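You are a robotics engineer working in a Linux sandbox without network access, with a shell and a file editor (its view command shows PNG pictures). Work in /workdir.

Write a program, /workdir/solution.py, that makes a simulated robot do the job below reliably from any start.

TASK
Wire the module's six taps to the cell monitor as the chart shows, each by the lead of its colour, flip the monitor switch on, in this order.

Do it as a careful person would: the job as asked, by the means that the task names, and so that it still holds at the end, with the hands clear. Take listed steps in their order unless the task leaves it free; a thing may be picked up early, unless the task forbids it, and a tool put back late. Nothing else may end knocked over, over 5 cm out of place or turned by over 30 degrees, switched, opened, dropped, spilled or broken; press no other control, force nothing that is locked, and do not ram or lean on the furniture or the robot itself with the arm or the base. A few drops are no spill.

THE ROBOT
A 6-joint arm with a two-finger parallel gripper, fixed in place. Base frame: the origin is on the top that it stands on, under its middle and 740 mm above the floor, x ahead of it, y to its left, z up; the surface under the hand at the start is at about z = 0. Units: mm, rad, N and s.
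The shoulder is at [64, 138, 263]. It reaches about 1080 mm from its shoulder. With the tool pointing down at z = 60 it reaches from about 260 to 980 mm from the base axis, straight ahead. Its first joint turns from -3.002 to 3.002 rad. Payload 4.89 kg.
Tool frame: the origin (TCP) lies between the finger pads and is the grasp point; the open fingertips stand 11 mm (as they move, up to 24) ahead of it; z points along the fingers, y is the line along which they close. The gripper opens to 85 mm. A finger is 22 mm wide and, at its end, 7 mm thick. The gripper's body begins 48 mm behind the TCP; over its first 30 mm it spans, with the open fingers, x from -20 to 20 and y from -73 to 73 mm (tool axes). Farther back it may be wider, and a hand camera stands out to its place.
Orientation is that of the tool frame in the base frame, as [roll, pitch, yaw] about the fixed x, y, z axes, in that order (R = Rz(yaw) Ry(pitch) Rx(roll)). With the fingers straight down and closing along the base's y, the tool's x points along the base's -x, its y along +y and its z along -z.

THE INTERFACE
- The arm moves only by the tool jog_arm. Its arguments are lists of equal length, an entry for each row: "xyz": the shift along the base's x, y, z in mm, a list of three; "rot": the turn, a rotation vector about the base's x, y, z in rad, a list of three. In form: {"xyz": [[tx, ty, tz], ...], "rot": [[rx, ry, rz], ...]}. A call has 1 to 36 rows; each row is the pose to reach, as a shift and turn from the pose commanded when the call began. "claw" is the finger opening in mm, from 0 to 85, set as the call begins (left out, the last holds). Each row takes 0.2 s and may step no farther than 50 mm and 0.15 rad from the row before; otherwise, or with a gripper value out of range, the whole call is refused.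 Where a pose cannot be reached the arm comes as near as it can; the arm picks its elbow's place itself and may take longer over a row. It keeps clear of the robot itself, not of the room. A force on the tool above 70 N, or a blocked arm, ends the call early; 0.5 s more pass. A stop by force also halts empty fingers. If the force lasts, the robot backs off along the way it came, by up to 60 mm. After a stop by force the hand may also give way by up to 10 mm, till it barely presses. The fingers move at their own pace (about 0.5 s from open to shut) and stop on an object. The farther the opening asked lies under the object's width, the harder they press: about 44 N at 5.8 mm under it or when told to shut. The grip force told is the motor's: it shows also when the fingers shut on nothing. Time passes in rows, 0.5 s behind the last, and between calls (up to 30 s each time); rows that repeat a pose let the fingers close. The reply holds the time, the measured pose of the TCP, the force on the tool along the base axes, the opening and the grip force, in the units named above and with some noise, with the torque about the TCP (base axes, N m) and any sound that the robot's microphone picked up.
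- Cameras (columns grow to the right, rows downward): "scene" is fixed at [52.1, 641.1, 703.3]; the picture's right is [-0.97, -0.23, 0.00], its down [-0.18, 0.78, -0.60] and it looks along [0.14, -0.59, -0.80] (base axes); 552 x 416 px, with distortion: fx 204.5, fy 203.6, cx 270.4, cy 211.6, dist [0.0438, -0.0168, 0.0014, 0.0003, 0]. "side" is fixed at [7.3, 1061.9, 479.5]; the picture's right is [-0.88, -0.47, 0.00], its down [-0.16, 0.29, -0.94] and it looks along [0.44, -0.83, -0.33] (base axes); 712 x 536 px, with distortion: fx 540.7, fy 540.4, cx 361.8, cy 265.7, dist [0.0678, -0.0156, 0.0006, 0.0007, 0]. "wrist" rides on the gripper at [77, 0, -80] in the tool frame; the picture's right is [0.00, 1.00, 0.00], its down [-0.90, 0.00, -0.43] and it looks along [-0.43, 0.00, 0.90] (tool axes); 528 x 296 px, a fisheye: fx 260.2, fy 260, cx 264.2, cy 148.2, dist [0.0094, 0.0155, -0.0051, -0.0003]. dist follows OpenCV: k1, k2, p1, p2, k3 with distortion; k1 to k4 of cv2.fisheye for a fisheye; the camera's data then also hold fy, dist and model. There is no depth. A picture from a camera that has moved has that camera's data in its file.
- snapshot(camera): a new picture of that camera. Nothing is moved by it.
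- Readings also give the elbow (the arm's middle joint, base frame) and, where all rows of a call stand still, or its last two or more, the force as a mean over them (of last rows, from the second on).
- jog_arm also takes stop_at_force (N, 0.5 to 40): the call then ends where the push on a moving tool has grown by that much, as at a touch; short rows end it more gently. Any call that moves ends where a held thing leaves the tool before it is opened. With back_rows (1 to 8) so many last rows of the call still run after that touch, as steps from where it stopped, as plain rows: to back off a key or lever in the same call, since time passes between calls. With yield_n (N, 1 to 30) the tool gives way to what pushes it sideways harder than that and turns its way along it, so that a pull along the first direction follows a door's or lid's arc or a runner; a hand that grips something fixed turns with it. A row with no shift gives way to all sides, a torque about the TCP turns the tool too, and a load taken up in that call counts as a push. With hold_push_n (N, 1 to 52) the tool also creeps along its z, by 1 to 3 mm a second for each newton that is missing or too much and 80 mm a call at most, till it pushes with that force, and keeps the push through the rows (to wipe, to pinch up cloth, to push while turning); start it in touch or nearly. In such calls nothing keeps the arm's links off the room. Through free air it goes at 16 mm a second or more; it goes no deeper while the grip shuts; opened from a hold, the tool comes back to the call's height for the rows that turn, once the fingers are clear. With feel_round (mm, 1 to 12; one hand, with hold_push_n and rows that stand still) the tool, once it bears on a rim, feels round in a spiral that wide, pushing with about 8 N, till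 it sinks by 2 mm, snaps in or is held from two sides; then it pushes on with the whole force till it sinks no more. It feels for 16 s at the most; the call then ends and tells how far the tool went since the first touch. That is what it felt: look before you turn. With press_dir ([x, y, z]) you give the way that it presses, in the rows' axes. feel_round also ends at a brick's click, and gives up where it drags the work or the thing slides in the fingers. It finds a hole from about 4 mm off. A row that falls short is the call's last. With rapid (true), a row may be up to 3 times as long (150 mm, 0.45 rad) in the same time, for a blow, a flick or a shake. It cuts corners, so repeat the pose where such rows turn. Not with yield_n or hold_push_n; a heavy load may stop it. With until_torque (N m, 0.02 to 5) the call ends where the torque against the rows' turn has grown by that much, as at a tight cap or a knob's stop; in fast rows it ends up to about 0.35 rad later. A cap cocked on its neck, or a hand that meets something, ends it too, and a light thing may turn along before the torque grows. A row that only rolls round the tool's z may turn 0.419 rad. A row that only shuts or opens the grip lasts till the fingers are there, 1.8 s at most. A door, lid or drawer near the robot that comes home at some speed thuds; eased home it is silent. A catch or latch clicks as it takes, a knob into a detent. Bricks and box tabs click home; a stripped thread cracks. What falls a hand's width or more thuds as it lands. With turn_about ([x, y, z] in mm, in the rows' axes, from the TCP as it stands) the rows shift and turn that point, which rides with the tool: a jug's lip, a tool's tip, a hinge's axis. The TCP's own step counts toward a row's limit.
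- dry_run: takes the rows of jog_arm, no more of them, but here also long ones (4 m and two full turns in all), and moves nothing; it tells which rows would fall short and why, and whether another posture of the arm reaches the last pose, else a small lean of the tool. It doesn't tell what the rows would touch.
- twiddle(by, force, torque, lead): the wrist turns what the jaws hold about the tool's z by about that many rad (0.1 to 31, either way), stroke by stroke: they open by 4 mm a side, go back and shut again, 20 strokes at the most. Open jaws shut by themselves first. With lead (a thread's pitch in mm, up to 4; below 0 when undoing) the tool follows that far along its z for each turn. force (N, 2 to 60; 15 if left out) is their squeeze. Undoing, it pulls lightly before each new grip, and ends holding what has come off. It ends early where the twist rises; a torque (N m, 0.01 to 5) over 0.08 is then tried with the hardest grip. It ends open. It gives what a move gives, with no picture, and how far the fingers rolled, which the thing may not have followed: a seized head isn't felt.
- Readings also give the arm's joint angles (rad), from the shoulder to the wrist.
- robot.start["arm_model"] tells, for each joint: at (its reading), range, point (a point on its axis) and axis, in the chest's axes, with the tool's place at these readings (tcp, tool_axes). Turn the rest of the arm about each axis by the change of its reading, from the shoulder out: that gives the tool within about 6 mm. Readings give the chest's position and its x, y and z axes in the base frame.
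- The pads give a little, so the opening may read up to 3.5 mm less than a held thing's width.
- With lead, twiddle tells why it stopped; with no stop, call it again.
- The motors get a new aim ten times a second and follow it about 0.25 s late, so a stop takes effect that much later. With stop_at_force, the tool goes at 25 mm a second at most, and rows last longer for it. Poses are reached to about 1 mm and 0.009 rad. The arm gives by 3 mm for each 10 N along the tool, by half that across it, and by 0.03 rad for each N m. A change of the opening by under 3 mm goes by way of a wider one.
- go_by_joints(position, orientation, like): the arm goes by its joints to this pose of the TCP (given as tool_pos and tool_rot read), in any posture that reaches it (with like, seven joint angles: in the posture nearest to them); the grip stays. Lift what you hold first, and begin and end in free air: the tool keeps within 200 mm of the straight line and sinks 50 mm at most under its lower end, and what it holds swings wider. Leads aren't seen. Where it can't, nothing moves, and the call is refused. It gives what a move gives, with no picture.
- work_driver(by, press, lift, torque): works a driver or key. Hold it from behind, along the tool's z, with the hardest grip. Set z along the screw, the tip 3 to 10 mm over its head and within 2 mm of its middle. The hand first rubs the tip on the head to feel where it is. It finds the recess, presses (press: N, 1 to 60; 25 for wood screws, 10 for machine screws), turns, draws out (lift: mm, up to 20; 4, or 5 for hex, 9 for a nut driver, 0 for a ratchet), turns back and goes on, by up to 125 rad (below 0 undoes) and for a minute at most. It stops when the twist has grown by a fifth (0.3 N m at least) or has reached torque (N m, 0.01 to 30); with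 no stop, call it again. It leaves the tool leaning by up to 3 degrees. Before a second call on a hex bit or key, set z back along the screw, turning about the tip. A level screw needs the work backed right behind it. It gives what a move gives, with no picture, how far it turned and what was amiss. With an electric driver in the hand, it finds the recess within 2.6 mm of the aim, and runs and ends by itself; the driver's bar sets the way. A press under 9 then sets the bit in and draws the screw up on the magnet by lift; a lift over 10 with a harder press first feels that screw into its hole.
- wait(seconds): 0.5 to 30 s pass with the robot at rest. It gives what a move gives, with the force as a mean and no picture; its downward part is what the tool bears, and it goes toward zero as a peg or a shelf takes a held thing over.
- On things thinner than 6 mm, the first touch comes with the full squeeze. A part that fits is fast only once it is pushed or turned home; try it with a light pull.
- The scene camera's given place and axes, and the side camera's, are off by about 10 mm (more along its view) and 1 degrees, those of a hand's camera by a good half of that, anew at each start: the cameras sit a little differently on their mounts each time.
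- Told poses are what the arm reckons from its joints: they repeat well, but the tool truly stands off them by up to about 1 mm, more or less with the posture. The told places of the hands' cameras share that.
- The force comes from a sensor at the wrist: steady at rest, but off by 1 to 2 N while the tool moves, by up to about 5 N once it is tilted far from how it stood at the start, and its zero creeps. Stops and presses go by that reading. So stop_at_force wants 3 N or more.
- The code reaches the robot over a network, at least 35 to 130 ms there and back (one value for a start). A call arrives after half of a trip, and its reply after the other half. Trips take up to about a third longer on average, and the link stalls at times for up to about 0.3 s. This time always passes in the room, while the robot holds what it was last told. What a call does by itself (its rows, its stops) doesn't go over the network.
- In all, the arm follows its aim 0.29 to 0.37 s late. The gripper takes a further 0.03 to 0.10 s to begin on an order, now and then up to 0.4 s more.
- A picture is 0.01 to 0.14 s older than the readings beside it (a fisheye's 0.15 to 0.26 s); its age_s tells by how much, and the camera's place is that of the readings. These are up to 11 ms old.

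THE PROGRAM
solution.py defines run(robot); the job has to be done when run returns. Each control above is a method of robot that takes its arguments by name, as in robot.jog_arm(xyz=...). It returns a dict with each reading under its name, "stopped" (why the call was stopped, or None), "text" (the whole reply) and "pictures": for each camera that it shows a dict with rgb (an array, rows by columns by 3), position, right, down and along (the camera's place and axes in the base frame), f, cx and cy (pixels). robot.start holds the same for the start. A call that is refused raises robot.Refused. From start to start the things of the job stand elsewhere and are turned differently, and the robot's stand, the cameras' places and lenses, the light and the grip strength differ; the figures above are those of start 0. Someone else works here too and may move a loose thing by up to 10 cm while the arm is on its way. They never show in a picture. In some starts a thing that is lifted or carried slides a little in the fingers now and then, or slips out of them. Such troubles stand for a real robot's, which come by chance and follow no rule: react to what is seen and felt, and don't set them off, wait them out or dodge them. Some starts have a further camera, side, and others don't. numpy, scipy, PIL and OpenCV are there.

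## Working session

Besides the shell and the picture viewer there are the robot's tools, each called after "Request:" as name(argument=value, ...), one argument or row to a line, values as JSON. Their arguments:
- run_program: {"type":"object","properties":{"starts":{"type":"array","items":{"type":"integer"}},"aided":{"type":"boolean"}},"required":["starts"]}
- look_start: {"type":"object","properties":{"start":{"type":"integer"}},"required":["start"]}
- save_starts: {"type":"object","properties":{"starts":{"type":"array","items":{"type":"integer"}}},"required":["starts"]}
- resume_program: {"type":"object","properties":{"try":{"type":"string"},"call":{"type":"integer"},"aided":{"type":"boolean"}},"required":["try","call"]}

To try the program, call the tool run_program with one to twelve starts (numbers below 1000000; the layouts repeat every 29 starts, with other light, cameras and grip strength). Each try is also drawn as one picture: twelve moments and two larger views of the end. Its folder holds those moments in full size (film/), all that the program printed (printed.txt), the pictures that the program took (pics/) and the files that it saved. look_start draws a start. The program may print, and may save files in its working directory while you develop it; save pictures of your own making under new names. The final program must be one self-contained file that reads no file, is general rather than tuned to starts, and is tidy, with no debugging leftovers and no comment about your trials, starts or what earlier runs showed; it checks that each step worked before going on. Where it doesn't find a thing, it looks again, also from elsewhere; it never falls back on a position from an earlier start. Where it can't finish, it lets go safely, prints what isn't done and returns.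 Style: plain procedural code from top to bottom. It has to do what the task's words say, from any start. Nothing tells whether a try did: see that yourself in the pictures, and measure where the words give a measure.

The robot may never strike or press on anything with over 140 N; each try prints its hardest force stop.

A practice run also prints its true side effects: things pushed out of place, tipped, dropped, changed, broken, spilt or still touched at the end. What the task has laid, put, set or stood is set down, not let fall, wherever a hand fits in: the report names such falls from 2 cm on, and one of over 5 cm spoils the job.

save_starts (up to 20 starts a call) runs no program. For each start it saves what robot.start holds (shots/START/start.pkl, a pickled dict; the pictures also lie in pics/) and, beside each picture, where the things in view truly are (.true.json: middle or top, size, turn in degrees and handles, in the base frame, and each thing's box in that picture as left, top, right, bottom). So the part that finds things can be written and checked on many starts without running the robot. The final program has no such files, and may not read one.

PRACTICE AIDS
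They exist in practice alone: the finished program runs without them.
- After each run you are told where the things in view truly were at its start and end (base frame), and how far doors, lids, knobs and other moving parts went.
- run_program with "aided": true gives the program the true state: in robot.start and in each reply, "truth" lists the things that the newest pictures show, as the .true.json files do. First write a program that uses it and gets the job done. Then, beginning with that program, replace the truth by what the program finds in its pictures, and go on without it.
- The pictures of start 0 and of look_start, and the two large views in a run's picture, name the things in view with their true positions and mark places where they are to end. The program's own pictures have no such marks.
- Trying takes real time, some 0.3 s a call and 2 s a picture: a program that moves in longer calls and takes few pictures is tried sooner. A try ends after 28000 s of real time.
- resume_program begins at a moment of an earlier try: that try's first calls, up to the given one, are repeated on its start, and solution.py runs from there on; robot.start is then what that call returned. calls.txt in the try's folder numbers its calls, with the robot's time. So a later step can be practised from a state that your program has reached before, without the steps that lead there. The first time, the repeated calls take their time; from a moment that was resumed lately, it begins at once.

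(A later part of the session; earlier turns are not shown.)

```bash
cd /workdir; cat src/p8_finish.py; cat st.sh; cat ed.py
```

```text
# ---------------------------------------------------------------- checking the plugs and switching on

def plug_gap(job, picture, socket):
    """How far a plug stands out of its socket, going by its shoulder and cone; infinite if it doesn't show."""
    frame = socket_frame(job, socket)
    x, y = np.meshgrid(np.arange(-54.0, -12.0, 0.25), np.arange(-11.0, 11.1, 0.25))
    view = likeness(sample(balanced(picture), project(picture, job.mount, place(frame, x, y, frame[2])), 128), socket[1])
    ground, plug = np.median(view[abs(y) > 8]), np.median(view[abs(y) < 2])
    view = np.clip((view - ground) / max(plug - ground, 0.05), 0.3, 0.7).astype(np.float32)
    radius = np.interp(-x, [BODY, BODY + 0.1, BODY + CONE, BODY + CONE + 0.1], [RADIUS, 4.5, 3, CABLE_RADIUS])
    shapes = [cv2.GaussianBlur(np.clip(4 * (radius + more - abs(y)), 0, 1).astype(np.float32), (0, 0), 2)
              for more in np.linspace(-0.75, 0.75, 7)]
    scores = np.max([cv2.matchTemplate(view, shape[8:-8, 56:-12], cv2.TM_CCOEFF_NORMED) for shape in shapes], (0, 1))
    return 14 - 0.25 * scores.argmax() if scores.max() > 0.85 else np.inf


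def check_plugs(job):
    """Look at both panels. Feel for each plug that no view shows fully home: push it in, or strike it off."""
    set_wrist(job, False)
    doubtful = dict.fromkeys(job.seated, np.inf)
    for name, panel in job.panels.items():
        for turn in (0.0, 0.6, -0.6):
            sockets = [socket for socket in doubtful if socket[0] == name]
            if sockets and go_to_view(job, place(panel, -45.0, 0.0, SOCKET_Z + 10), panel[3] + turn, 210):
                picture = snapshot(job)
                PROBE(job, 'contrast', None, [float(plug_gap(job, picture, socket)) for socket in sockets])
                doubtful.update({socket: min(doubtful[socket], plug_gap(job, picture, socket)) for socket in sockets})
                doubtful = {socket: gap for socket, gap in doubtful.items() if gap > 1.1}
    for socket, gap in doubtful.items():
        seat = grip_seated(job, socket, gap if np.isfinite(gap) else 0.0)
        if seat and holding(job):
            push_home(job, seat.hold, socket)
        elif seat:
            release(job)


def knob_angle(job):
    """Look at the switch from above and return the heading of its white mark in the monitor's frame."""
    monitor = job.panels["monitor"]
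    if not go_to_view(job, place(monitor, *KNOB, KNOB_TOP + 1), monitor[3], 170):
        raise Unfinished("the switch could not be looked at")
    picture, angles = snapshot(job), np.radians(np.arange(-60.0, 61.0, 2.0))
    along, aside = grid(np.arange(8.0, 15.0), np.arange(-4.0, 4.5, 1.0))
    spots = complex(*KNOB) + np.exp(1j * angles)[:, None] * (along + 1j * aside)
    values = sample(picture["rgb"], project(picture, job.mount, place(monitor, spots.real, spots.imag, KNOB_TOP)), 0)
    across = values.mean(-1).reshape(len(angles), -1, 9).mean(1)
    return angles[np.argmax(across[:, 3:6].mean(1) - np.maximum(across[:, :2].mean(1), across[:, 7:].mean(1)))]


def switch_on(job):
    """Turn the switch's bar till it clicks in, and see that its mark points to ON."""
    monitor = job.panels["monitor"]
    for _ in range(4):
        angle = knob_angle(job)
        PROBE(job, 'knob', None, np.degrees(angle))
        if angle < KNOB_ON + 0.2:
            return
        start = np.r_[place(monitor, *KNOB, KNOB_TOP - 12 + TIP), monitor[3] + angle, 0, 0]
        end = np.r_[start[:3], monitor[3] + KNOB_ON - 0.05, 0, 0]
        grip(job, 28)
        if not travel(job, backed(start, 30), then=[start, end]):
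            continue
        if touch(job, start)[2] < start[2] + 4:
            grip(job, 8)
            move(job, *np.linspace(start, end, 8)[1:], until_torque=0.3)
            PROBE(job, 'turn', end)
            grip(job, 28)
        move(job, backed(job.pose, 30), step=15.0)
    raise Unfinished("the switch is not on")


# ---------------------------------------------------------------- the job

def give_up(job, reason):
    """Tell what isn't done, put down what is held and lift the hand clear."""
    open_leads = [colour for lead, colour in enumerate(COLOURS)
                  if ("monitor", lead) not in job.seated or ("module", lead) not in job.seated]
    print(f"Not done: {reason}. Leads still to be wired: {', '.join(open_leads) or 'none'}. The switch is not on.")
    try:
        if job.opening < RELEASE:
            let_go(job)
        travel(job, np.r_[job.pose[:2], max(job.pose[2], 220), job.pose[3:]])
    except job.robot.Refused as refusal:
        print(f"The hand could not be lifted clear: {refusal}")


def run(robot):
    joints = robot.start["joint angles"]
    job = SimpleNamespace(robot=robot, pose=np.r_[0, 0, 0, joints[0] - joints[6], 0, 0], opening=85, flipped=False,
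                          mount=np.zeros(6), panels={}, seated={}, loose=[], grounds=[], landing=None, fumbled=False,
                          heard=set())
    job.pose = measured(job, robot.start)
    try:
        locate_sockets(job)
        grip(job, 20)
        for _ in range(3):
            for lead in range(len(COLOURS)):
                wire(job, lead)
            check_plugs(job)
            if len(job.seated) == 2 * len(COLOURS):
                break
        else:
            raise Unfinished("some plugs do not stay in their sockets")
        switch_on(job)
        print("All six leads are plugged in, and the monitor is on.")
    except (Unfinished, robot.Refused) as reason:
        give_up(job, reason)
#!/bin/bash
# st.sh RUN : one summary per start
for d in runs/$1_start*; do f=$d/log.txt
echo "$(basename $d) end=$(date -r $f +%H:%M) done=$(grep -c DONE $f) fetch=$(grep -c FETCH $f) takeF=$(grep -c 'take_up False' $f) plugF=$(grep -c 'plug_in.*False' $f) felt=$(grep -c ' felt' $f) worked=$(grep -c ' worked' $f) noroute=$(grep -c 'no route' $f) oor=$(grep -c 'out of reach' $f) $(grep -h -e Unfinished: -e Error $f | cut -c1-90)"
done
def sub(f,a,b,n=1):
    f='/workdir/src/'+f; s=open(f).read(); assert s.count(a)>=1,(f,a); open(f,'w').write(s.replace(a,b,n))
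def cut(f,a,b,new):
    f='/workdir/src/'+f; s=open(f).read(); i=s.index(a); j=s.index(b,i) if b else len(s); open(f,'w').write(s[:i]+new+s[j:])
H,M,S,F,P,L,N,Z,T='p1_head.py p2_move.py p3_see.py p4_fixture.py p5_plugs.py p6_plan.py p7_handle.py p8_finish.py t2.py'.split()
```

```bash
cd /workdir; cat src/p3_see.py src/p4_fixture.py src/p5_plugs.py
```

```text
# ---------------------------------------------------------------- pictures

def snapshot(job):
    return job.robot.snapshot(camera="wrist")["pictures"]["wrist"]


def camera(picture, mount):
    """The camera's place and axes, corrected by the shift and turn of its mount."""
    frame = np.array([picture["right"], picture["down"], picture["along"]]).T
    return picture["position"] + frame @ mount[:3], frame @ Rotation.from_rotvec(mount[3:]).as_matrix()


def project(picture, mount, points):
    """Pixels of these points; those behind the camera come to lie far outside the picture."""
    position, frame = camera(picture, mount)
    x, y, z = np.moveaxis((points - position) @ frame, -1, 0)
    k, r = picture.get("dist", np.zeros(5)), np.hypot(x, y) + 1e-9
    angle = np.arctan2(r, z)
    if picture.get("model") == "fisheye":
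        scale = angle * np.polyval([k[3], k[2], k[1], k[0], 1], angle ** 2) / r
        u, v = x * scale, y * scale
    else:
        x, y = x / np.maximum(z, 1), y / np.maximum(z, 1)
        square = x * x + y * y
        scale = np.polyval([k[4], k[1], k[0], 1], square)
        u = x * scale + 2 * k[2] * x * y + k[3] * (square + 2 * x * x)
        v = y * scale + k[2] * (square + 2 * y * y) + 2 * k[3] * x * y
    pixels = np.stack([picture["cx"] + picture["f"] * u, picture["cy"] + picture.get("fy", picture["f"]) * v], -1)
    return np.where(angle[..., None] < 1.1, pixels, -1e4)


def sample(image, pixels, border=np.nan):
    """An image's values at a two-dimensional array of pixels."""
    pixels = pixels.astype(np.float32)
    return cv2.remap(image.astype(np.float32), pixels[..., 0], pixels[..., 1], cv2.INTER_LINEAR,
                     borderValue=(border,) * 3)


def hidden(job, eye, points):
    """Which points lie behind or inside the things on the bench or the robot's stand."""
    result = np.zeros(np.broadcast_shapes(np.shape(eye), points.shape)[:-1], bool)
    for middle, frame, half in obstacles(job) + [solid(STAND)]:
        start, way = (eye - middle) @ frame, (points - eye) @ frame + 1e-9
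        near, far = (-start - np.sign(way) * half) / way, (-start + np.sign(way) * half) / way
        result |= (near.max(-1) < np.minimum(far.min(-1), 1)) & (far.min(-1) > 0)
    return result


def go_to_view(job, target, yaw, height, tries=4):
    """Bring the hand's camera over the target, heading as near to this yaw as the arm allows."""
    turn, pitch, roll, farther = grid(np.radians(np.arange(-180, 181, 15)), np.radians([0, -15, 15, -30, 30]),
                                      np.radians([0, -12, 12, -25, 25]), [0, 50, 110])
    sight = CAMERA + (height + farther)[:, None] * [-0.17, 0.0, 0.985]
    poses = poses_with(target, sight, yaw + turn, pitch, roll)
    cost = 0.5 * abs(turn) + 3 * abs(pitch) + 3 * abs(roll) + farther / 100
    good = (slack(job, poses) > 5) & (poses[:, 2] > 75)
    good &= ~hidden(job, poses[:, :3] + axes(poses) @ CAMERA, target + [0, 0, 6])
    poses, cost = poses[good], cost[good]
    poses = poses[np.argsort(cost)]
    poses = poses[clearance(poses, hand_parts(job.opening), obstacles(job)) > 15]
    return any(travel(job, pose) for pose in poses[:3 * tries:3])


# ---------------------------------------------------------------- finding the sockets

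def painted(x, y, ground, patches):
    """A pattern on a 4 mm grid over these spans, with x along its rows."""
    xs, ys = np.meshgrid(np.arange(*x), np.arange(*y), indexing="ij")
    image = np.full(xs.shape + (3,), ground, np.float32)
    for x0, x1, y0, y1, colour in patches:
        image[(xs >= x0) & (xs < x1) & (ys >= y0) & (ys < y1)] = colour
    return cv2.GaussianBlur(cv2.resize(image, None, fx=0.25, fy=0.25, interpolation=cv2.INTER_AREA), (0, 0), 0.8)


def find_tops(picture):
    """Match the tops of the monitor and the module; return the match and the monitor's frame."""
    dark, copper, blue = (30, 30, 35), (225, 140, 85), (105, 145, 205)
    vents = [(105, 155, y - 2.5, y + 2.5, dark) for y in 73 - 12 * np.arange(8)]
    lid = painted((12, 160), (-96, 96), 220, vents + [(25, 56, -70, -40, dark)])
    cells = painted((36, 176), (-72, 72), (110, 115, 135), [
        (40, 60, -65, 65, copper), (153, 173, -65, 65, copper), (90, 122, -65, 65, blue),
        (72, 89, -72, 72, dark), (124, 141, -72, 72, dark)])
    span = np.arange(-898.0, 900.0, 4.0)
    x, y = np.meshgrid(span, span, indexing="ij")
    planes = [sample(picture["rgb"], project(picture, np.zeros(6), np.dstack([x, y, x * 0 + z])), 128)
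              for z in (MONITOR_TOP, MODULE_TOP)]
    grain = np.random.default_rng(0).normal(0, 3, planes[0].shape).astype(np.float32)

    def match(yaw):
        scores = []
        for plane, pattern, corner in zip(planes, (lid, cells), ((12, -96), (36, MODULE_Y - 72))):
            points = place((0, 0, 0, yaw), x[225:] + corner[0], y[225:] + corner[1])
            turned = sample(plane, (points[..., 1::-1] - span[0]) / 4, 128) + grain[225:]
            scores.append(cv2.matchTemplate(turned, pattern, cv2.TM_CCOEFF_NORMED)[:180, :400])
        total = (scores[0] + scores[1]) / 2
        row, column = np.unravel_index(total.argmax(), total.shape)
        return total.max(), np.r_[place((0, 0, 0, yaw), span[225 + row] - 2, span[column] - 2, SOCKET_Z), yaw]

    rough = max(map(match, np.radians(np.arange(-120, 121, 4))), key=lambda found: found[0])
    return max(map(match, rough[1][3] + np.radians(np.arange(-3, 4))), key=lambda found: found[0])


def ring_centre(picture, mount, panel, y, z, radius):
    """The pixel of a socket, from the rim of the disc round it, or None where that isn't plain."""
    angles = np.arange(48) * np.pi / 24
    rays, radii, each = np.c_[np.cos(angles), np.sin(angles)], np.arange(-4, 4, 0.25) + radius, np.arange(48)
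    centre = np.array([y, z], float)
    for _ in range(3):
        spots = centre + rays[:, None] * radii[:, None]
        values = sample(picture["rgb"], project(picture, mount, place(panel, 0.0, spots[..., 0], spots[..., 1])))
        contrast = np.median(values[:, :4], (0, 1)) - np.median(values[:, -4:], (0, 1))
        if not np.isfinite(values).all() or np.linalg.norm(contrast) < 15:
            return None
        fall = -np.gradient(cv2.GaussianBlur(values @ contrast, (9, 3), 2.5, borderType=cv2.BORDER_REPLICATE), axis=1)
        peak = fall[:, 1:-1].argmax(1) + 1
        before, at, after = fall[each, peak - 1], fall[each, peak], fall[each, peak + 1]
        rim = radii[peak] + 0.25 * np.clip((before - after) / (2 * (before - 2 * at + after) - 1e-9), -1, 1)
        terms, weight = np.c_[rays, np.ones(48)], np.ones(48)
        for _ in range(5):
            fit = np.linalg.lstsq(terms * weight[:, None], rim * weight, rcond=None)[0]
            miss = rim - terms @ fit
            weight = 1 / (1 + (miss / 0.7) ** 2)
        centre += fit[:2]
    if np.mean(abs(miss) < 1.3) < 0.72 or abs(fit[2] - radius) > 1.5:
        return None
    return project(picture, mount, place(panel, 0.0, *centre))


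def find_rings(picture, mount, name, panel, search):
    """Columns and pixels of a panel's sockets, looked for up to 'search' mm from where they should be."""
    radius = RING_RADIUS[name]
    y, z = np.meshgrid(np.arange(-140.0, 141.0), np.arange(-60.0, 61.0) + panel[2])
    face = sample(picture["rgb"], project(picture, mount, place(panel, 0.0, y, z)), 0)
    out = np.hypot(*np.mgrid[-16:17, -16:17])
    disc, around = (out > 3) & (out < radius - 1), abs(out - radius - 2.5) < 1.5
    discs = np.linalg.norm(cv2.filter2D(face, -1, disc / disc.sum() - around / around.sum()), axis=2)
    nearby = cv2.dilate(discs, np.ones((9, 7)))
    columns = (140 + SOCKET_Y).astype(int)
    row_score = sum(np.sqrt(nearby[60 - search:61 + search, c - search:c + search + 1]) for c in columns)
    up, along = np.array(np.unravel_index(row_score.argmax(), row_score.shape)) - search
    found = []
    for index, column in enumerate(columns + along):
        window = np.s_[54 + up:67 + up, column - 5:column + 6]
        best = discs[window].argmax()
        pixel = ring_centre(picture, mount, panel, y[window].flat[best], z[window].flat[best], radius)
        if pixel is not None:
            found.append((index, pixel))
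    return found if len(found) >= 3 else []


def fit_sockets(job, sightings):
    """Fit the panels and the camera's mount to the sockets seen; return each sighting's miss in pixels."""
    names = list(job.panels)
    start = np.r_[job.mount, np.concatenate([job.panels[name] for name in names])]
    prior = np.r_[np.zeros(6), start[6:]]
    prior[8::4] = SOCKET_Z
    spread = np.r_[[6.0] * 3, [0.012] * 3, [30.0, 30.0, 0.7, 0.1] * 2]

    def misses(values):
        panels = dict(zip(names, values[6:].reshape(2, 4)))
        return [project(picture, values[:6], place(panels[name], 0.0, SOCKET_Y[columns], panels[name][2])) - pixels
                for picture, name, columns, pixels in sightings]

    fit = least_squares(lambda values: np.r_[np.concatenate(misses(values)).ravel(), 0.3 * (values - prior) / spread],
                        start, loss="soft_l1", f_scale=0.4, x_scale=spread).x
    job.mount, job.panels = fit[:6], dict(zip(names, fit[6:].reshape(2, 4)))
    return [np.median(np.linalg.norm(miss, axis=1)) for miss in misses(fit)]


def measure_sockets(job):
    """Look at both panels from several sides; tell whether their sockets were found and agree."""
    views = [("monitor", 0, 195, 0, 0), ("module", 0, 175, 0, 0), ("module", 40, 140, -35, 0),
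             ("module", -20, 150, 20, 18), ("monitor", 60, 175, -30, -18), ("monitor", 0, 150, 0, 0),
             ("monitor", -20, 190, 35, 0)]
    sightings, misses = [], []
    for name, y, z, turn, roll in views:
        panel = job.panels[name]
        x = np.arange(-30.0, 41.0, 10.0)
        poses = np.c_[place(panel, x, y, z), np.tile([panel[3] + np.radians(turn), 0, np.radians(roll)], (len(x), 1))]
        poses = poses[(slack(job, poses) > 5) & (clearance(poses, hand_parts(job.opening), obstacles(job)) > 8)]
        if not any(travel(job, pose) for pose in poses[:2]):
            continue
        picture = snapshot(job)
        known = any(sighting[1] == name for sighting in sightings)
        rings = find_rings(picture, job.mount, name, panel, 14 if known else 28)
        if len(rings) >= (3 if known else 6):
            sightings.append((picture, name, [ring[0] for ring in rings], np.array([ring[1] for ring in rings])))
            misses = fit_sockets(job, sightings)
    agreeing = [sighting[1] for sighting, miss in zip(sightings, misses) if miss < 0.7]
    return len(agreeing) >= 5 and all(agreeing.count(name) >= 2 for name in job.panels)


def locate_sockets(job):
    """Find the monitor and the module from afar, then from above, then socket by socket."""
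    fixed = [find_tops(picture) for name, picture in job.robot.start["pictures"].items() if name != "wrist"]
    middles = [place(frame, 60.0, 120.0) - SHOULDER for score, frame in fixed if score > 0.6]
    for bearing in [np.arctan2(middle[1], middle[0]) for middle in middles[:1]] + [0.0, -0.8, 0.8, -0.4, 0.4]:
        job.panels, job.mount = {}, np.zeros(6)
        if not travel(job, np.r_[SHOULDER[:2] + 380 * unit(bearing)[:2], 380, bearing, 0, 0]):
            continue
        score, monitor = find_tops(snapshot(job))
        if score > 0.6:
            job.panels = {"monitor": monitor, "module": np.r_[place(monitor, 0.0, MODULE_Y, SOCKET_Z), monitor[3]]}
            if measure_sockets(job):
                return
            move(job, np.r_[job.pose[:2], 230, job.pose[3:]])
    raise Unfinished("the sockets were not found")


# ---------------------------------------------------------------- finding the plugs

def balanced(picture):
    """The picture with the cast of the light taken out, going by the grey bench and mats."""
    grey = np.median(picture["rgb"][:len(picture["rgb"]) // 2], (0, 1)) + 1.0
    return (picture["rgb"] * grey.mean() / grey).astype(np.float32)


def lead_of(image):
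    """For each pixel, the number of the lead that has its colour; what is grey counts as black."""
    hue, saturation, value = np.moveaxis(cv2.cvtColor(image, cv2.COLOR_RGB2HSV), -1, 0)
    hue = (hue + 60) % 360 - 60
    return np.select([(saturation < 0.25) | (saturation * value < 14), abs(hue + 3) < 13,
                      (abs(hue - 22) < 12) & (saturation < 0.65), abs(hue - 22) < 12, abs(hue - 50) < 16,
                      abs(hue - 130) < 40], [0, 2, 1, 3, 4, 5], -1)


def likeness(image, lead):
    """A grey image that is the brighter, the more a pixel is like this lead."""
    hue, _, value = np.moveaxis(cv2.cvtColor(image, cv2.COLOR_RGB2HSV), -1, 0)
    if lead == 0:
        return -np.log(value + 4)
    tint = image @ np.cos(np.radians(HUES[lead] - np.array([0, 120, 240]))) / (image.mean(-1) + 20)
    return tint * np.exp(-(wrap(np.radians(hue - HUES[lead])) / 0.5) ** 4)


def behind_fingers(job, points):
    x, y, z = np.moveaxis((points - job.pose[:3]) @ axes(job.pose) - CAMERA, -1, 0)
    return (-x > 0.6 * z) & ((abs(y) > (job.opening / 2 - 1) / 105 * z) | (-x > 1.2 * z))


def outline_match(slopes, middles, headings, soft):
    """How well an image's slopes point into a plug's outline. Places and slopes are complex numbers."""
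    turn = np.exp(1j * headings)[:, None]
    spots = middles[:, None] + turn * (OUTLINE[:, 0] + BODY / 2)
    slope = sample(slopes, np.dstack([spots.real, spots.imag]), 0) @ [1, 1j]
    inward = (slope / turn / OUTLINE[:, 1]).real / np.hypot(abs(slope), soft)
    parts = inward.reshape(len(middles), -1, 6).mean(2)
    return (parts.mean(1) + parts.min(1)) / 2


def follow_cable(ridges, middle, heading):
    """Places and headings at even steps from a plug's front back along its cable, as far as that shows."""
    places = list(middle + np.exp(1j * heading) * (BODY / 2 - np.arange(0, BODY + CONE + 1, CABLE_STEP)))
    headings, strengths = [heading] * len(places), []
    while len(places) * CABLE_STEP < CABLE_REACH:
        turns = headings[-1] + np.radians(np.arange(-18, 19, 3))
        ahead = places[-1] - np.exp(1j * turns)[:, None] * [4, 8, 12, 16]
        scores = sample(ridges, np.dstack([ahead.real, ahead.imag]), 0).mean(1)
        strengths.append(scores.max())
        if scores.max() < 0.3 * np.median(strengths):
            break
        headings.append(turns[scores.argmax()])
        places.append(places[-1] - CABLE_STEP * np.exp(1j * headings[-1]))
    return np.c_[np.real(places), np.imag(places), np.zeros(len(places)), headings]


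def find_plugs(job, picture, around, span=200):
    """The plugs that a new picture shows near a point and at its height: their lead, frame, cable and match."""
    eye = camera(picture, job.mount)[0]
    x, y = np.meshgrid(*2 * [np.arange(-span, span + 1.0)])
    points = around + np.dstack([x, y, x * 0])
    plane = sample(balanced(picture), project(picture, job.mount, points))
    seen = np.isfinite(plane).all(-1) & (np.linalg.norm(points - eye, axis=2) < 1.7 * (eye[2] - around[2]))
    seen &= ~behind_fingers(job, points) & ~hidden(job, eye, points)
    plane = cv2.GaussianBlur(np.nan_to_num(plane), (5, 5), 0.8)
    seen = cv2.erode(seen.astype(np.uint8), np.ones((5, 5)))
    leads = np.where(seen, lead_of(cv2.blur(plane, (3, 3))), -1)
    rough = np.linalg.norm(np.gradient(np.log(plane + 20), axis=(0, 1)), axis=0).max(-1) > 0.06
    job.grounds = job.grounds[-7:] + [(around[:2] - span, np.where(seen, rough, np.nan))]
    plugs = []
    for lead in range(6):
        like = likeness(plane, lead)
        slopes = np.dstack(np.gradient(like)[::-1]) * seen[..., None]
        ridges = cv2.morphologyEx(cv2.GaussianBlur(like, (0, 0), 1.2), cv2.MORPH_TOPHAT, np.ones((15, 15))) * seen
        inside = cv2.erode((leads == lead).astype(np.uint8), np.ones((4, 4)))
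        inside &= cv2.blur(np.linalg.norm(slopes, axis=2), (15, 15)) > 0.025
        middles = (x + 1j * y + span * (1 + 1j))[::2, ::2][inside[::2, ::2] > 0][:30000]
        if not len(middles):
            continue
        headings = np.radians(np.arange(0, 360, 8))
        scores = np.array([outline_match(slopes, middles, np.full(len(middles), heading), SOFT) for heading in headings])
        while scores.max() > MATCH - 0.2:
            turn, spot = np.unravel_index(scores.argmax(), scores.shape)
            middle, heading = middles[spot], headings[turn]
            for size in (0.8, 0.25):
                right, down, turns = size * np.array(grid(*3 * [np.arange(-3, 4)]))
                best = outline_match(slopes, middle + right + 1j * down, heading + 0.04 * turns, 0.2).argmax()
                middle, heading = middle + right[best] + 1j * down[best], heading + 0.04 * turns[best]
            offsets = (middles - middle) * np.exp(-1j * heading)
            scores[:, (abs(offsets.real + 5) < 25) & (abs(offsets.imag) < 9)] = 0
            match = outline_match(slopes, np.array([middle]), np.array([heading]), SOFT)[0]
            if match > MATCH:
                path = follow_cable(ridges, middle, heading) + np.r_[around - [span, span, 0], 0]
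                overhang = 4.5 * abs((path[0, :3] - eye) @ unit(heading) / (eye[2] - around[2]))
                path[:, :3] -= overhang * unit(heading)
                sight = [eye, path[0, :3] - BODY / 2 * unit(heading)]
                plugs.append(SimpleNamespace(lead=lead, frame=path[0], path=path, match=match, eye=eye, sights=[sight]))
    return plugs


def roughness(job, points):
    """1 where the latest pictures show an edge or a cable, 0 where the ground is plain."""
    result = np.full(points.shape[:-1], 0.1)
    for corner, rough in job.grounds:
        values = sample(rough, points[..., :2] - corner)
        result = np.where(np.isfinite(values), values, result)
    return result


def look_for_plugs(job, around):
    """Take a picture, note the loose plugs in it and return them."""
    plugs = find_plugs(job, snapshot(job), np.r_[around[:2], MAT + RADIUS])
    job.loose = plugs + [old for old in job.loose if sum(plug.lead == old.lead for plug in plugs) < 2
                         and all(np.linalg.norm(plug.frame[:2] - old.frame[:2]) > 15 for plug in plugs)]
    return plugs


def note_plug(job, lead, frame):
    """Remember where a plug is to be looked for."""
    job.loose.insert(0, SimpleNamespace(lead=lead, frame=np.r_[frame[:2], MAT + RADIUS, frame[3]]))


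def seen_again(job, plug, around):
    """Take a picture and return the plug of the same lead that lies nearest to this one, or None."""
    mine = [seen for seen in look_for_plugs(job, around) if seen.lead == plug.lead]
    seen = min(mine, key=lambda seen: np.linalg.norm(seen.frame[:2] - plug.frame[:2]), default=None)
    if seen and np.linalg.norm(seen.frame[:2] - plug.frame[:2]) < 10:
        seen.sights += plug.sights
    return seen


def ground_under(plug):
    """The height of what a plug lies on, from where the lines of sight to it come nearest to each other."""
    eyes, middles = np.swapaxes(plug.sights, 0, 1)
    slopes = (middles - eyes) / (eyes - middles)[:, 2:]
    apart, slant = ((values - values.mean(0)) @ spin(plug.frame[3]) * [1, 2, 0] for values in (middles, slopes))
    return MAT + np.sum(apart * slant) / (np.sum(slant ** 2) + 0.014)


def search(job, lead, wanted):
    """Look where the lead was last seen, then all round, till that many of its loose plugs show."""
    monitor = job.panels["monitor"]
    set_wrist(job, False)
    last = [plug.frame[:3] - 15 * unit(plug.frame[3]) for plug in job.loose if plug.lead == lead][:2]
    spots = place(monitor, *np.transpose(SEARCH_SPOTS), MAT + RADIUS)
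    if last:
        spots = np.r_[[np.mean(last, 0)], spots[np.argsort(np.linalg.norm(spots - last[0], axis=1))]]
    for spot in spots:
        side = np.sign(local(monitor, spot)[1] - MODULE_Y / 2)
        if not go_to_view(job, spot, monitor[3] - side * np.pi / 3, 250):
            continue
        plugs = [plug for plug in look_for_plugs(job, spot) if plug.lead == lead]
        if 0 < len(plugs) < wanted and go_to_view(job, plugs[0].frame[:3], plugs[0].frame[3], 290):
            plugs = [plug for plug in look_for_plugs(job, plugs[0].frame) if plug.lead == lead]
        if plugs:
            return sorted(plugs, key=lambda plug: -plug.match)[:wanted]
    return []
```

```bash
cd /workdir; cat src/p6_plan.py; cat src/dev_tools.py src/t2.py; cat mkres.py; ls runs | tail -20
```

```text
# ---------------------------------------------------------------- planning how to hold a plug

def lowest(pitch, roll, opening, tip=TIP):
    """How far the lowest corner of the fingertips lies below the TCP."""
    return (11 * abs(np.sin(pitch)) + tip * np.cos(pitch)) * np.cos(roll) + (opening / 2 + 7) * abs(np.sin(roll))


def grip_point(pitch, roll, opening, radius):
    """The point of the tool on the axis of a lying plug or cable, with the fingertips just off the ground."""
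    x = np.clip(22 * np.sin(pitch), -6, 6)
    below = (lowest(pitch, roll, opening) + 0.12 * radius - radius) / np.cos(roll)
    return np.stack([x, x * 0, (below - x * np.sin(pitch)) / np.cos(pitch)], -1)


def along_plug(pitch):
    """The way that a held plug points, in the tool's axes."""
    return np.stack([-np.cos(pitch), pitch * 0, np.sin(pitch)], -1)


def on_lead(plug, depth):
    """The frames of the lead at these distances behind a plug's front."""
    return np.stack([np.interp(depth / CABLE_STEP, np.arange(len(values)), values) for values in plug.path.T], -1)


def seat_poses(job, socket, front, pitch):
    """For each hold, given by the tool's point at the plug's front: poses with the plug home, and their costs."""
    home = socket_frame(job, socket)
    hold, roll = grid(np.arange(len(pitch)), np.radians(np.arange(-44, 53, 2)))
    poses = poses_with(home[:3], front[hold], home[3], pitch[hold], roll)
    before = shifted(poses, -(PIN + STANDOFF) * unit(home[3]))
    spare = np.min([slack(job, poses), slack(job, before), slack(job, backed(poses, 15)), slack(job, backed(before, 15))], 0)
    gap = clearance(poses, hand_parts(RELEASE), obstacles(job))
    cost = (3 * abs(roll) + np.interp(gap, [-1.5, 0, 2, 5], [20, 9, 3, 0], left=np.inf)
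            + np.interp(spare, [-3, 0, 4, 12], [20, 6, 1.5, 0], left=np.inf))
    return poses.reshape(len(pitch), -1, 6), cost.reshape(len(pitch), -1)


def ranked_grasps(job, plug, shun, pitches, depths, costs, skews, half_turns, rise):
    """The clear ways to take up a lead, best first. Each hold has a pitch, a depth behind the front and a cost."""
    hold, skew, roll, half_turns = grid(np.flatnonzero(np.isfinite(costs)), np.radians(skews),
                                        np.radians([0, -4, 4, -8, 8]), half_turns)
    if not len(hold):
        return []
    pitch, depth, facing = pitches[hold], depths[hold], job.panels["monitor"][3]
    radius, opening = np.where(depth > BODY, CABLE_RADIUS, RADIUS), 20 + 28 * abs(skew)
    spots, point = on_lead(plug, depth), grip_point(pitch, roll, opening, radius)
    turn = wrap(spots[:, 3] - facing) + skew + np.pi * half_turns
    poses = poses_with(spots[:, :3] - np.outer(RADIUS - radius, [0, 0, 1]), point, facing + turn, pitch, roll)
    spare = np.min([slack(job, shifted(poses, [0, 0, -MAT])), slack(job, backed(poses, rise / 2)), slack(job, backed(poses, rise))], 0)
    cost = costs[hold] + abs(turn) + 4 * abs(pitch) + 8 * abs(skew) + 20 * abs(roll) + np.interp(spare, [0, 4, 8], [6, 2, 0])
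    cost += (depth <= BODY) * (abs(skew) * (10 * abs(pitch) + 2 * np.maximum(depth - 22, 0)) + 30 * job.fumbled)
    for pose in shun:
        cost += 8 * ((np.linalg.norm(poses[:, :3] - pose[:3], axis=1) < 8) & (abs(poses[:, 3] - pose[3]) < 0.15))
    bite = 0.88 * radius - (opening / 2 + 7) * abs(np.sin(roll))
    order = np.flatnonzero((spare > 0) & (bite > 0.45 * radius) & ((abs(turn) < 3.6) | (rise < HOVER)))
    order = order[np.argsort(cost[order])][:4000]
    others = [plug_solid(other.frame) for other in job.loose if np.linalg.norm(other.frame[:2] - plug.frame[:2]) > 9]
    for width in np.unique(opening[order]):
        some = order[opening[order] == width]
        cost[some] += np.interp(clearance(poses[some], hand_parts(width), obstacles(job)), [0, 1, 5], [1e3, 4, 0])
        cost[some] += 1e3 * (clearance(shifted(poses[some], [0, 0, -MAT]), hand_parts(width), [solid(STAND)]) < 1)
        cost[some] += np.interp(clearance(poses[some], hand_parts(width)[:1], others), [-4, 0, 3], [12, 3, 0])
        x, y = grid(np.arange(-10, 11, 2), np.outer([-1, 1], width / 2 + np.array([1, 3, 5, 7])))
        tips = poses[some, None, :3] + np.c_[x, y, x * 0 + TIP] @ axes(poses[some]).transpose(0, 2, 1)
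        cost[some] += 15 * roughness(job, tips).mean(1)
    return [SimpleNamespace(pose=poses[k], point=point[k], depth=depth[k], radius=radius[k], opening=opening[k],
                            cost=cost[k], trouble=cost[k] - costs[hold[k]], sense=-1 if half_turns[k] % 2 else 1,
                            fits=rise == HOVER, rise=rise, flipped=job.flipped)
            for k in order[np.argsort(cost[order])][:24:2] if cost[k] < 500]


def fitting_grasps(job, plug, socket, shun):
    """Ways to take up a plug by which it can go straight into the socket."""
    pitches, depths = grid(np.radians([-30, -20, -10, -4, -2, 0, 3, 7, 12, 18]), [13, 16, 19, 22, 24, 26])
    fronts = grip_point(pitches, 0.0, 20, RADIUS) + depths[:, None] * along_plug(pitches)
    costs = seat_poses(job, socket, fronts, pitches)[1].min(1)
    costs += np.interp(depths, [13, 16, 22, 24, 26], [0.3, 0, 0.6, 1.2, 3])
    return ranked_grasps(job, plug, shun, pitches, depths, costs, [0, -12, 12, -25, 25], [-2, 0, 2], HOVER)


def fetching_grasps(job, plug, shun):
    """Ways to take up a plug, by its body or by its cable, so as to lay it in a better place."""
    depths = np.r_[10, 16, 22, np.arange(52, CABLE_STEP * len(plug.path) - 15, 15)]
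    pitches, depths = grid(np.radians([-45, -35, -25, -12, 0, 12, 25, 35, 45]), depths)
    costs = np.where(depths > BODY, 2 + depths / 25, 0)
    return ranked_grasps(job, plug, shun, pitches, depths, costs, [0, -20, 20, -40, 40], range(-2, 3), 30.0)


def best_posture(job, planner, *details):
    """A planner's grasps for the posture of the wrist that has the best one; flipping counts against it."""
    options = [planner(in_posture(job, flipped), *details) for flipped in {False, job.landing is None}]
    return min(options, key=lambda grasps: grasps[0].cost + 4 * (grasps[0].flipped != job.flipped) if grasps else np.inf)


def resting_places(job, hold):
    """Poses that lay the held plug on plain ground where it is easy to take up, best first, with its frames."""
    steps, turns = np.arange(-180.0, 181.0, 15.0), np.radians(np.arange(-150, 151, 15))
    x, y, turn = grid(steps, steps, turns)
    fronts, solids, facing = place(hold.origin, x, y, MAT + RADIUS), obstacles(job), job.panels["monitor"][3]
    heading = facing + wrap(hold.yaw + turn + (hold.sense < 0) * np.pi - facing)
    easy, plain = np.zeros(len(x), bool), in_posture(job, False)
    for pitch in np.radians([0, 15]):
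        later = poses_with(fronts, grip_point(pitch, 0.0, 20, RADIUS) + 22 * along_plug(pitch), heading, pitch, 0.0)
        some = np.flatnonzero((np.minimum(slack(plain, later), slack(plain, backed(later, HOVER))) > 2) & ~easy)
        easy[some] = clearance(later[some], hand_parts(20), solids) > 5
    easy = easy.reshape(len(steps), len(steps), len(turns))
    margin = distance_transform_edt(easy, (15, 15, 8)) - distance_transform_edt(~easy, (15, 15, 8))
    cost = (np.hypot(x, y) / 40 + np.maximum(x, 0) / 8 * (not hold.fits) + abs(turn) + abs(heading - facing)
            + np.interp(margin.ravel(), [-300, -8, 8, 45], [150, 20, 10, 0]))
    trail = hold.origin[:3] - fronts + hold.depth * unit(heading)
    cost += max(hold.depth - 60, 0) / 5 * abs(wrap(np.arctan2(trail[:, 1], trail[:, 0]) - heading))
    near = np.flatnonzero(np.linalg.norm(fronts - hold.depth * unit(heading) - hold.anchor, axis=1) < hold.reach)
    pick, roll = grid(near[np.argsort(cost[near])][:4000], np.radians([0, -18, 18, -35, 35]))
    fronts, heading, cost = fronts[pick], heading[pick], cost[pick] + 6 * abs(roll)
    poses = poses_with(fronts, hold.front, hold.yaw + turn[pick], hold.pitch, roll)
    poses[:, 2] = MAT + lowest(hold.pitch, roll, 22)
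    order = np.flatnonzero(np.minimum(slack(job, poses), slack(job, backed(poses, 30))) > 2)
    order = order[clearance(poses[order], hand_parts(24) + hold.parts, solids) > 5]
    if not len(order):
        return []
    along, aside = grid(np.arange(-45.0, 16.0, 3.0), np.arange(-18.0, 19.0, 3.0))
    ground = (fronts[order, None] + along[:, None] * unit(heading[order])[:, None]
              + aside[:, None] * unit(heading[order] + np.pi / 2)[:, None])
    order = order[np.argsort(cost[order] + 40 * roughness(job, ground).mean(1))]
    return [(poses[k], np.r_[fronts[k], heading[k]]) for k in order[:30:3]]



# ================= development only =================
import pickle, time, traceback
np.set_printoptions(suppress=True, precision=2, linewidth=220)
LOG = open('log.txt', 'w'); DEV = SimpleNamespace(shots=[], calls=0, t=0, truth=None, job=None)
def log(*a):
    print(f'[{DEV.calls} {DEV.t:.0f}s]', *a, file=LOG, flush=True)
class Spy:
    def __init__(self, robot): self.r = robot; self.start = robot.start; self.Refused = robot.Refused
    def __getattr__(self, name):
        def call(**kw):
            r = getattr(self.r, name)(**kw); DEV.calls += 1; DEV.t = r.get('time_s', DEV.t)
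            if name == 'snapshot':
                DEV.truth = r.get('truth'); j = DEV.job
                DEV.shots.append(dict(call=DEV.calls, pic=r['pictures'].get('wrist'), truth=DEV.truth, pose=j.pose.copy(), mount=j.mount.copy(), panels=dict(j.panels), opening=j.opening, flipped=j.flipped, seated=list(j.seated), tag=getattr(DEV,'tag',None)))
            if name == 'dry_run' and 'short' in r['text']: log('DRY', r['text'][r['text'].find('('):][:90])
            if name == 'jog_arm':
                odd = [l[:100] for l in r['text'].split('\n') if l.startswith(('heard', 'out of reach'))]
                odd=[o for o in odd if o!='heard: snap']
                if r['stopped'] and 'as much as was asked' not in r['stopped'] and 'it sank and bears' not in r['stopped']: odd.append(r['stopped'][:90])
                if odd: log('   ', odd)
            return r
        return call
def dump(): pickle.dump(DEV.shots, open('shots.pkl', 'wb'))
def tplugs(job, lead):
    out=[]
    for t in DEV.truth or []:
        if t['name']==COLOURS[lead]+' plug':
            h=np.radians(t['yaw']+90); out.append('(%.0f,%.0f,%.0f|%.0f,%s)'%(*local(job.panels['monitor'],np.array(t['centre'])),np.degrees(wrap(h-job.panels['monitor'][3])), t.get('tilt')))
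    return ' '.join(out)
def PROBE(job, what, seat, *more):
    if seat is None: return log('  ',what,*more)
    m=measured(job,job.reading); L=lambda v:local(np.r_[0,0,0,seat[3]],np.array(v)).round(1); r=job.reading
    text=''
    if what=='before':
        socket,hold=more; DEV.tag=(what,socket,hold); snapshot(job); DEV.tag=None; text=tplugs(job,socket[1])
    log('  ',what,L(m[:3]-seat[:3]),'F',L(r['contact_force']).round(),'gap',r['finger_gap'],text,*((np.degrees(m[3]-job.panels['monitor'][3]).round(),r['ft_torque'],job.heard) if what=='turn' else ()))
def traced(name, show):
    old=globals()[name]
    def new(job,*a,**k):
        r=old(job,*a,**k); show(job,r,*a); return r
    globals()[name]=new
def fr(job,f): return np.r_[local(job.panels['monitor'],f[:3])[:2],np.degrees(wrap(f[3]-job.panels['monitor'][3]))].round(1)
traced('search',lambda job,r,lead,w: log('search',COLOURS[lead],[(fr(job,p.frame).tolist(),float(round(p.match,2))) for p in r],'truth',tplugs(job,lead)))
traced('hover_over',lambda job,r,*a: log(' hover',None if r[1] is None else (fr(job,r[0].frame).tolist(),float(round(r[0].match,2)),'d',int(r[1].depth),'ypr',np.degrees(wrap(r[1].pose[3:]-[r[0].frame[3],0,0])).round().tolist(),'cost',float(round(r[1].cost,1)),'' if r[1].fits else 'FETCH','FLIP' if r[1].flipped else '')))
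traced('take_up',lambda job,r,*a: log(' take_up',bool(r),'gap',job.reading['finger_gap']))
traced('plug_in',lambda job,r,hold,s: log(' plug_in',s,r,'roll',round(np.degrees(job.pose[5]))))
traced('set_down',lambda job,r,hold: log(' set_down',fr(job,job.loose[0].frame)))
traced('travel',lambda job,r,goal,*a: r or log('   no route',fr(job,goal),goal[2:].round(2)))
traced('pull_out',lambda job,r,s: log(' pull_out',s,s in job.seated))
traced('choose',lambda job,r,*a: job.landing is None or log(' LIFT',r[1]))
traced('give_up',lambda job,r,why: log('Unfinished:',why))
traced('switch_on',lambda job,r: log('DONE',job.heard))
traced('locate_sockets',lambda job,r: log('monitor',job.panels['monitor']*[1,1,1,57.3],local(job.panels['monitor'],job.panels['module'][:3])))
traced('measured',lambda job,r,*a: setattr(DEV,'job',job))
final_run=run
def run(robot):
    try:
        final_run(Spy(robot)); job=DEV.job; mon=job.panels['monitor']
        go_to_view(job,place(mon,-60.,100.,50.),mon[3],380); snapshot(job)
    except Exception: log(traceback.format_exc())
    dump()
"""mkres.py run call testfile : builds solution.py for a resumed experiment with the job state of the last shot before that call"""
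import sys,pickle,glob,numpy as np
run,call,test=sys.argv[1],int(sys.argv[2]),sys.argv[3]
S=[s for s in pickle.load(open(f'runs/{run}/shots.pkl','rb')) if s['call']<=call]; s=S[-1]
src=''.join(open(f).read() for f in sorted(glob.glob('src/p[1-8]_*.py')))+open('src/dev_tools.py').read()
t2=open('src/t2.py').read(); src+=t2[:t2.index('final_run=run')]
src+=f'''
def resumed(robot):
    robot=Spy(robot); DEV.calls={call}
    joints = robot.start["joint angles"]
    job = SimpleNamespace(robot=robot, panels={{k:np.array(v) for k,v in { {k:v.tolist() for k,v in s['panels'].items()} }.items()}}, seated=dict.fromkeys({s['seated']}), loose=[], grounds=[], heard=set(), mount=np.array({s['mount'].tolist()}), opening={float(s['opening'])}, pose=np.array({s['pose'].tolist()}), reading=robot.start, landing=None, fumbled=False, flipped={bool(s.get('flipped'))})
    job.pose = measured(job, robot.start); DEV.job = job
    return job
def run(robot):
    try: test(resumed(robot))
    except Exception: log(traceback.format_exc())
    dump()
'''+open(test).read()
open('solution.py','w').write(src)
032_start65
032_start66
032_start72
032_start74
032_start75
032_start76
033_start101
033_start104
033_start112
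033_start114
033_start89
033_start92
033_start93
033_start96
033_start97
033_start98
034_start114
035_start101
036_start101
037_start101
```

```bash
cd /workdir; ls runs/033_start98 runs/033_start98/film | head -40; ls runs | wc -l; grep -l -i "someone\|moved" runs/*/*.txt | head; for d in runs/03[23]_start*; do echo $(basename $d) $(grep -h "monitor" $d/log.txt | head -1 | cut -c1-110); done
```

```text
runs/033_start98:
calls.txt
film
film.png
log.txt
pics
printed.txt
shots.pkl
solution.py

runs/033_start98/film:
00_0s.png
01_50s.png
02_123s.png
03_204s.png
04_318s.png
05_492s.png
06_757s.png
07_940s.png
08_1170s.png
09_1442s.png
10_1988s.png
11_2225s.png
89
032_start30 [24 32s] monitor [ 271.78 -201.48 50.02 -43.84] [ -0.18 250.09 50.25]
032_start58 [24 30s] monitor [340.38 0.67 49.67 -0.48] [ 0.7 249.54 49.73]
032_start61 [24 32s] monitor [416.04 63.61 50.11 44.98] [ 0.3 249.77 49.86]
032_start62 [24 31s] monitor [ 305.59 -546.67 50.12 -1.91] [ -2.05 249.96 50.33]
032_start65 [24 32s] monitor [338.74 149.76 50.02 0.17] [ 1.13 249.6 49.77]
032_start66 [24 31s] monitor [ 259.36 -191.57 49.89 -45.17] [ 2.3 249.98 49.96]
032_start72 [24 32s] monitor [ 261.79 -194.19 49.68 -42.33] [ 0.96 249.65 49.87]
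032_start74 [24 30s] monitor [ 259.27 -185.45 49.3 -45.63] [ -0.76 250.21 49.2 ]
032_start75 [24 31s] monitor [ 319.14 -550.08 49.92 -1.22] [ 1.08 250.18 49.72]
032_start76 [24 33s] monitor [ 239.89 -240.76 50.06 -44.76] [ 1.52 250.07 50.4 ]
033_start101 [24 29s] monitor [ 261.61 -196.01 49.97 -42.94] [ -1.5 249.71 50.06]
033_start104 [24 30s] monitor [ 319.04 -548.66 49.77 -1.43] [ 0.27 249.95 49.84]
033_start112 [24 29s] monitor [ 258.54 -190.65 49.86 -44.64] [ -0.12 250.36 49.65]
033_start114 [24 30s] monitor [339.45 149.83 49.86 -0.06] [ -0.29 250. 50.12]
033_start89 [24 29s] monitor [339.43 50.1 50.11 -0.22] [ -1.01 250.08 50.15]
033_start92 [24 30s] monitor [ 270.93 -200.35 50.28 -45.56] [ 0.12 250.12 49.75]
033_start93 [24 30s] monitor [ 265.46 -190.15 49.68 -44.48] [ 2.05 249.9 49.54]
033_start96 [24 30s] monitor [ 275.48 -204.44 49.97 -44.8 ] [ 0.88 250.03 49.97]
033_start97 [24 30s] monitor [ 256.57 -192.76 49.65 -43.02] [ 1.43 249.98 49.17]
033_start98 [24 30s] monitor [339.75 148.05 49.66 0.4 ] [ 2.09 250.58 49.9 ]
```

```bash
cd /workdir; grep -n -e "plug_in" -e set_down -e FETCH runs/033_start98/log.txt | cut -c1-150 | head -24; ./st.sh 032; ./st.sh 033
```

```text
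8:[44 64s]  plug_in ('module', 0) True roll 0
16:[66 106s]  plug_in ('monitor', 0) True roll 0
23:[86 142s]  plug_in ('module', 1) True roll 0
33:[111 185s]  plug_in ('monitor', 1) True roll 0
40:[133 224s]  plug_in ('module', 2) True roll 0
48:[155 264s]  plug_in ('monitor', 2) True roll -6
57:[183 314s]  plug_in ('monitor', 3) True roll -12
59:[199 343s]  hover ([-56.6, -161.3, 62.3], 0.89, 'd', 10, 'ypr', [0.0, 12.0, 0.0], 'cost', 3.6, 'FETCH', 'FLIP')
76:[227 377s]  hover ([-54.5, -160.7, 59.9], 0.91, 'd', 142, 'ypr', [-74.0, -35.0, 0.0], 'cost', 10.4, 'FETCH', '')
88:[247 412s]  set_down [ -47.7 -268.7   90.9]
112:[289 510s]  plug_in ('module', 3) False roll 0
113:[296 528s]  set_down [  -9.3 -354.3  -74.5]
136:[335 622s]  plug_in ('module', 3) False roll 0
137:[342 639s]  set_down [ -27.9 -371.7  -74.2]
160:[382 735s]  plug_in ('module', 3) False roll 0
161:[389 753s]  set_down [ -18.  -370.9  -96.4]
184:[430 849s]  plug_in ('module', 3) False roll 0
185:[437 867s]  set_down [ -37.5 -376.2  -70.2]
208:[479 965s]  plug_in ('module', 3) False roll 0
209:[486 983s]  set_down [ -12.7 -366.   -98.8]
232:[527 1079s]  plug_in ('module', 3) False roll 0
233:[534 1096s]  set_down [ -41.2 -371.4  -98.1]
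256:[577 1196s]  plug_in ('module', 3) False roll 0
257:[584 1213s]  set_down [ -10.9 -360.3  -92.6]
032_start30 end=06:07 done=1 fetch=0 takeF=0 plugF=0 felt=1 worked=3 noroute=1 oor=0 
032_start58 end=06:10 done=1 fetch=3 takeF=1 plugF=0 felt=1 worked=2 noroute=0 oor=0 
032_start61 end=06:02 done=1 fetch=0 takeF=0 plugF=0 felt=0 worked=0 noroute=0 oor=0 
032_start62 end=06:04 done=1 fetch=0 takeF=0 plugF=0 felt=0 worked=2 noroute=0 oor=0 
032_start65 end=06:13 done=1 fetch=3 takeF=0 plugF=0 felt=0 worked=0 noroute=0 oor=0 
032_start66 end=06:20 done=1 fetch=2 takeF=1 plugF=1 felt=4 worked=17 noroute=1 oor=0 
032_start72 end=06:29 done=1 fetch=3 takeF=4 plugF=0 felt=1 worked=2 noroute=1 oor=0 
032_start74 end=06:15 done=1 fetch=1 takeF=0 plugF=0 felt=4 worked=6 noroute=1 oor=0 
032_start75 end=06:07 done=1 fetch=1 takeF=0 plugF=0 felt=1 worked=2 noroute=0 oor=0 
032_start76 end=06:08 done=1 fetch=0 takeF=0 plugF=0 felt=1 worked=1 noroute=4 oor=0 
033_start101 end=07:15 done=1 fetch=1 takeF=0 plugF=0 felt=1 worked=1 noroute=1 oor=0 
033_start104 end=07:07 done=1 fetch=0 takeF=0 plugF=0 felt=0 worked=1 noroute=0 oor=0 
033_start112 end=07:18 done=1 fetch=1 takeF=0 plugF=0 felt=1 worked=5 noroute=5 oor=0 
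033_start114 end=07:16 done=1 fetch=3 takeF=1 plugF=0 felt=3 worked=5 noroute=0 oor=0 
033_start89 end=07:14 done=1 fetch=3 takeF=0 plugF=0 felt=0 worked=2 noroute=0 oor=0 
033_start92 end=07:15 done=1 fetch=1 takeF=0 plugF=0 felt=3 worked=3 noroute=1 oor=0 
033_start93 end=07:18 done=1 fetch=1 takeF=0 plugF=0 felt=2 worked=5 noroute=5 oor=0 
033_start96 end=07:14 done=1 fetch=0 takeF=0 plugF=0 felt=1 worked=12 noroute=1 oor=0 
033_start97 end=07:16 done=1 fetch=1 takeF=0 plugF=0 felt=2 worked=5 noroute=1 oor=0 
033_start98 end=08:53 done=0 fetch=3 takeF=2 plugF=15 felt=32 worked=197 noroute=5 oor=0 [1016 2221s] Unfinished: the orange lead could not be plugged in
```

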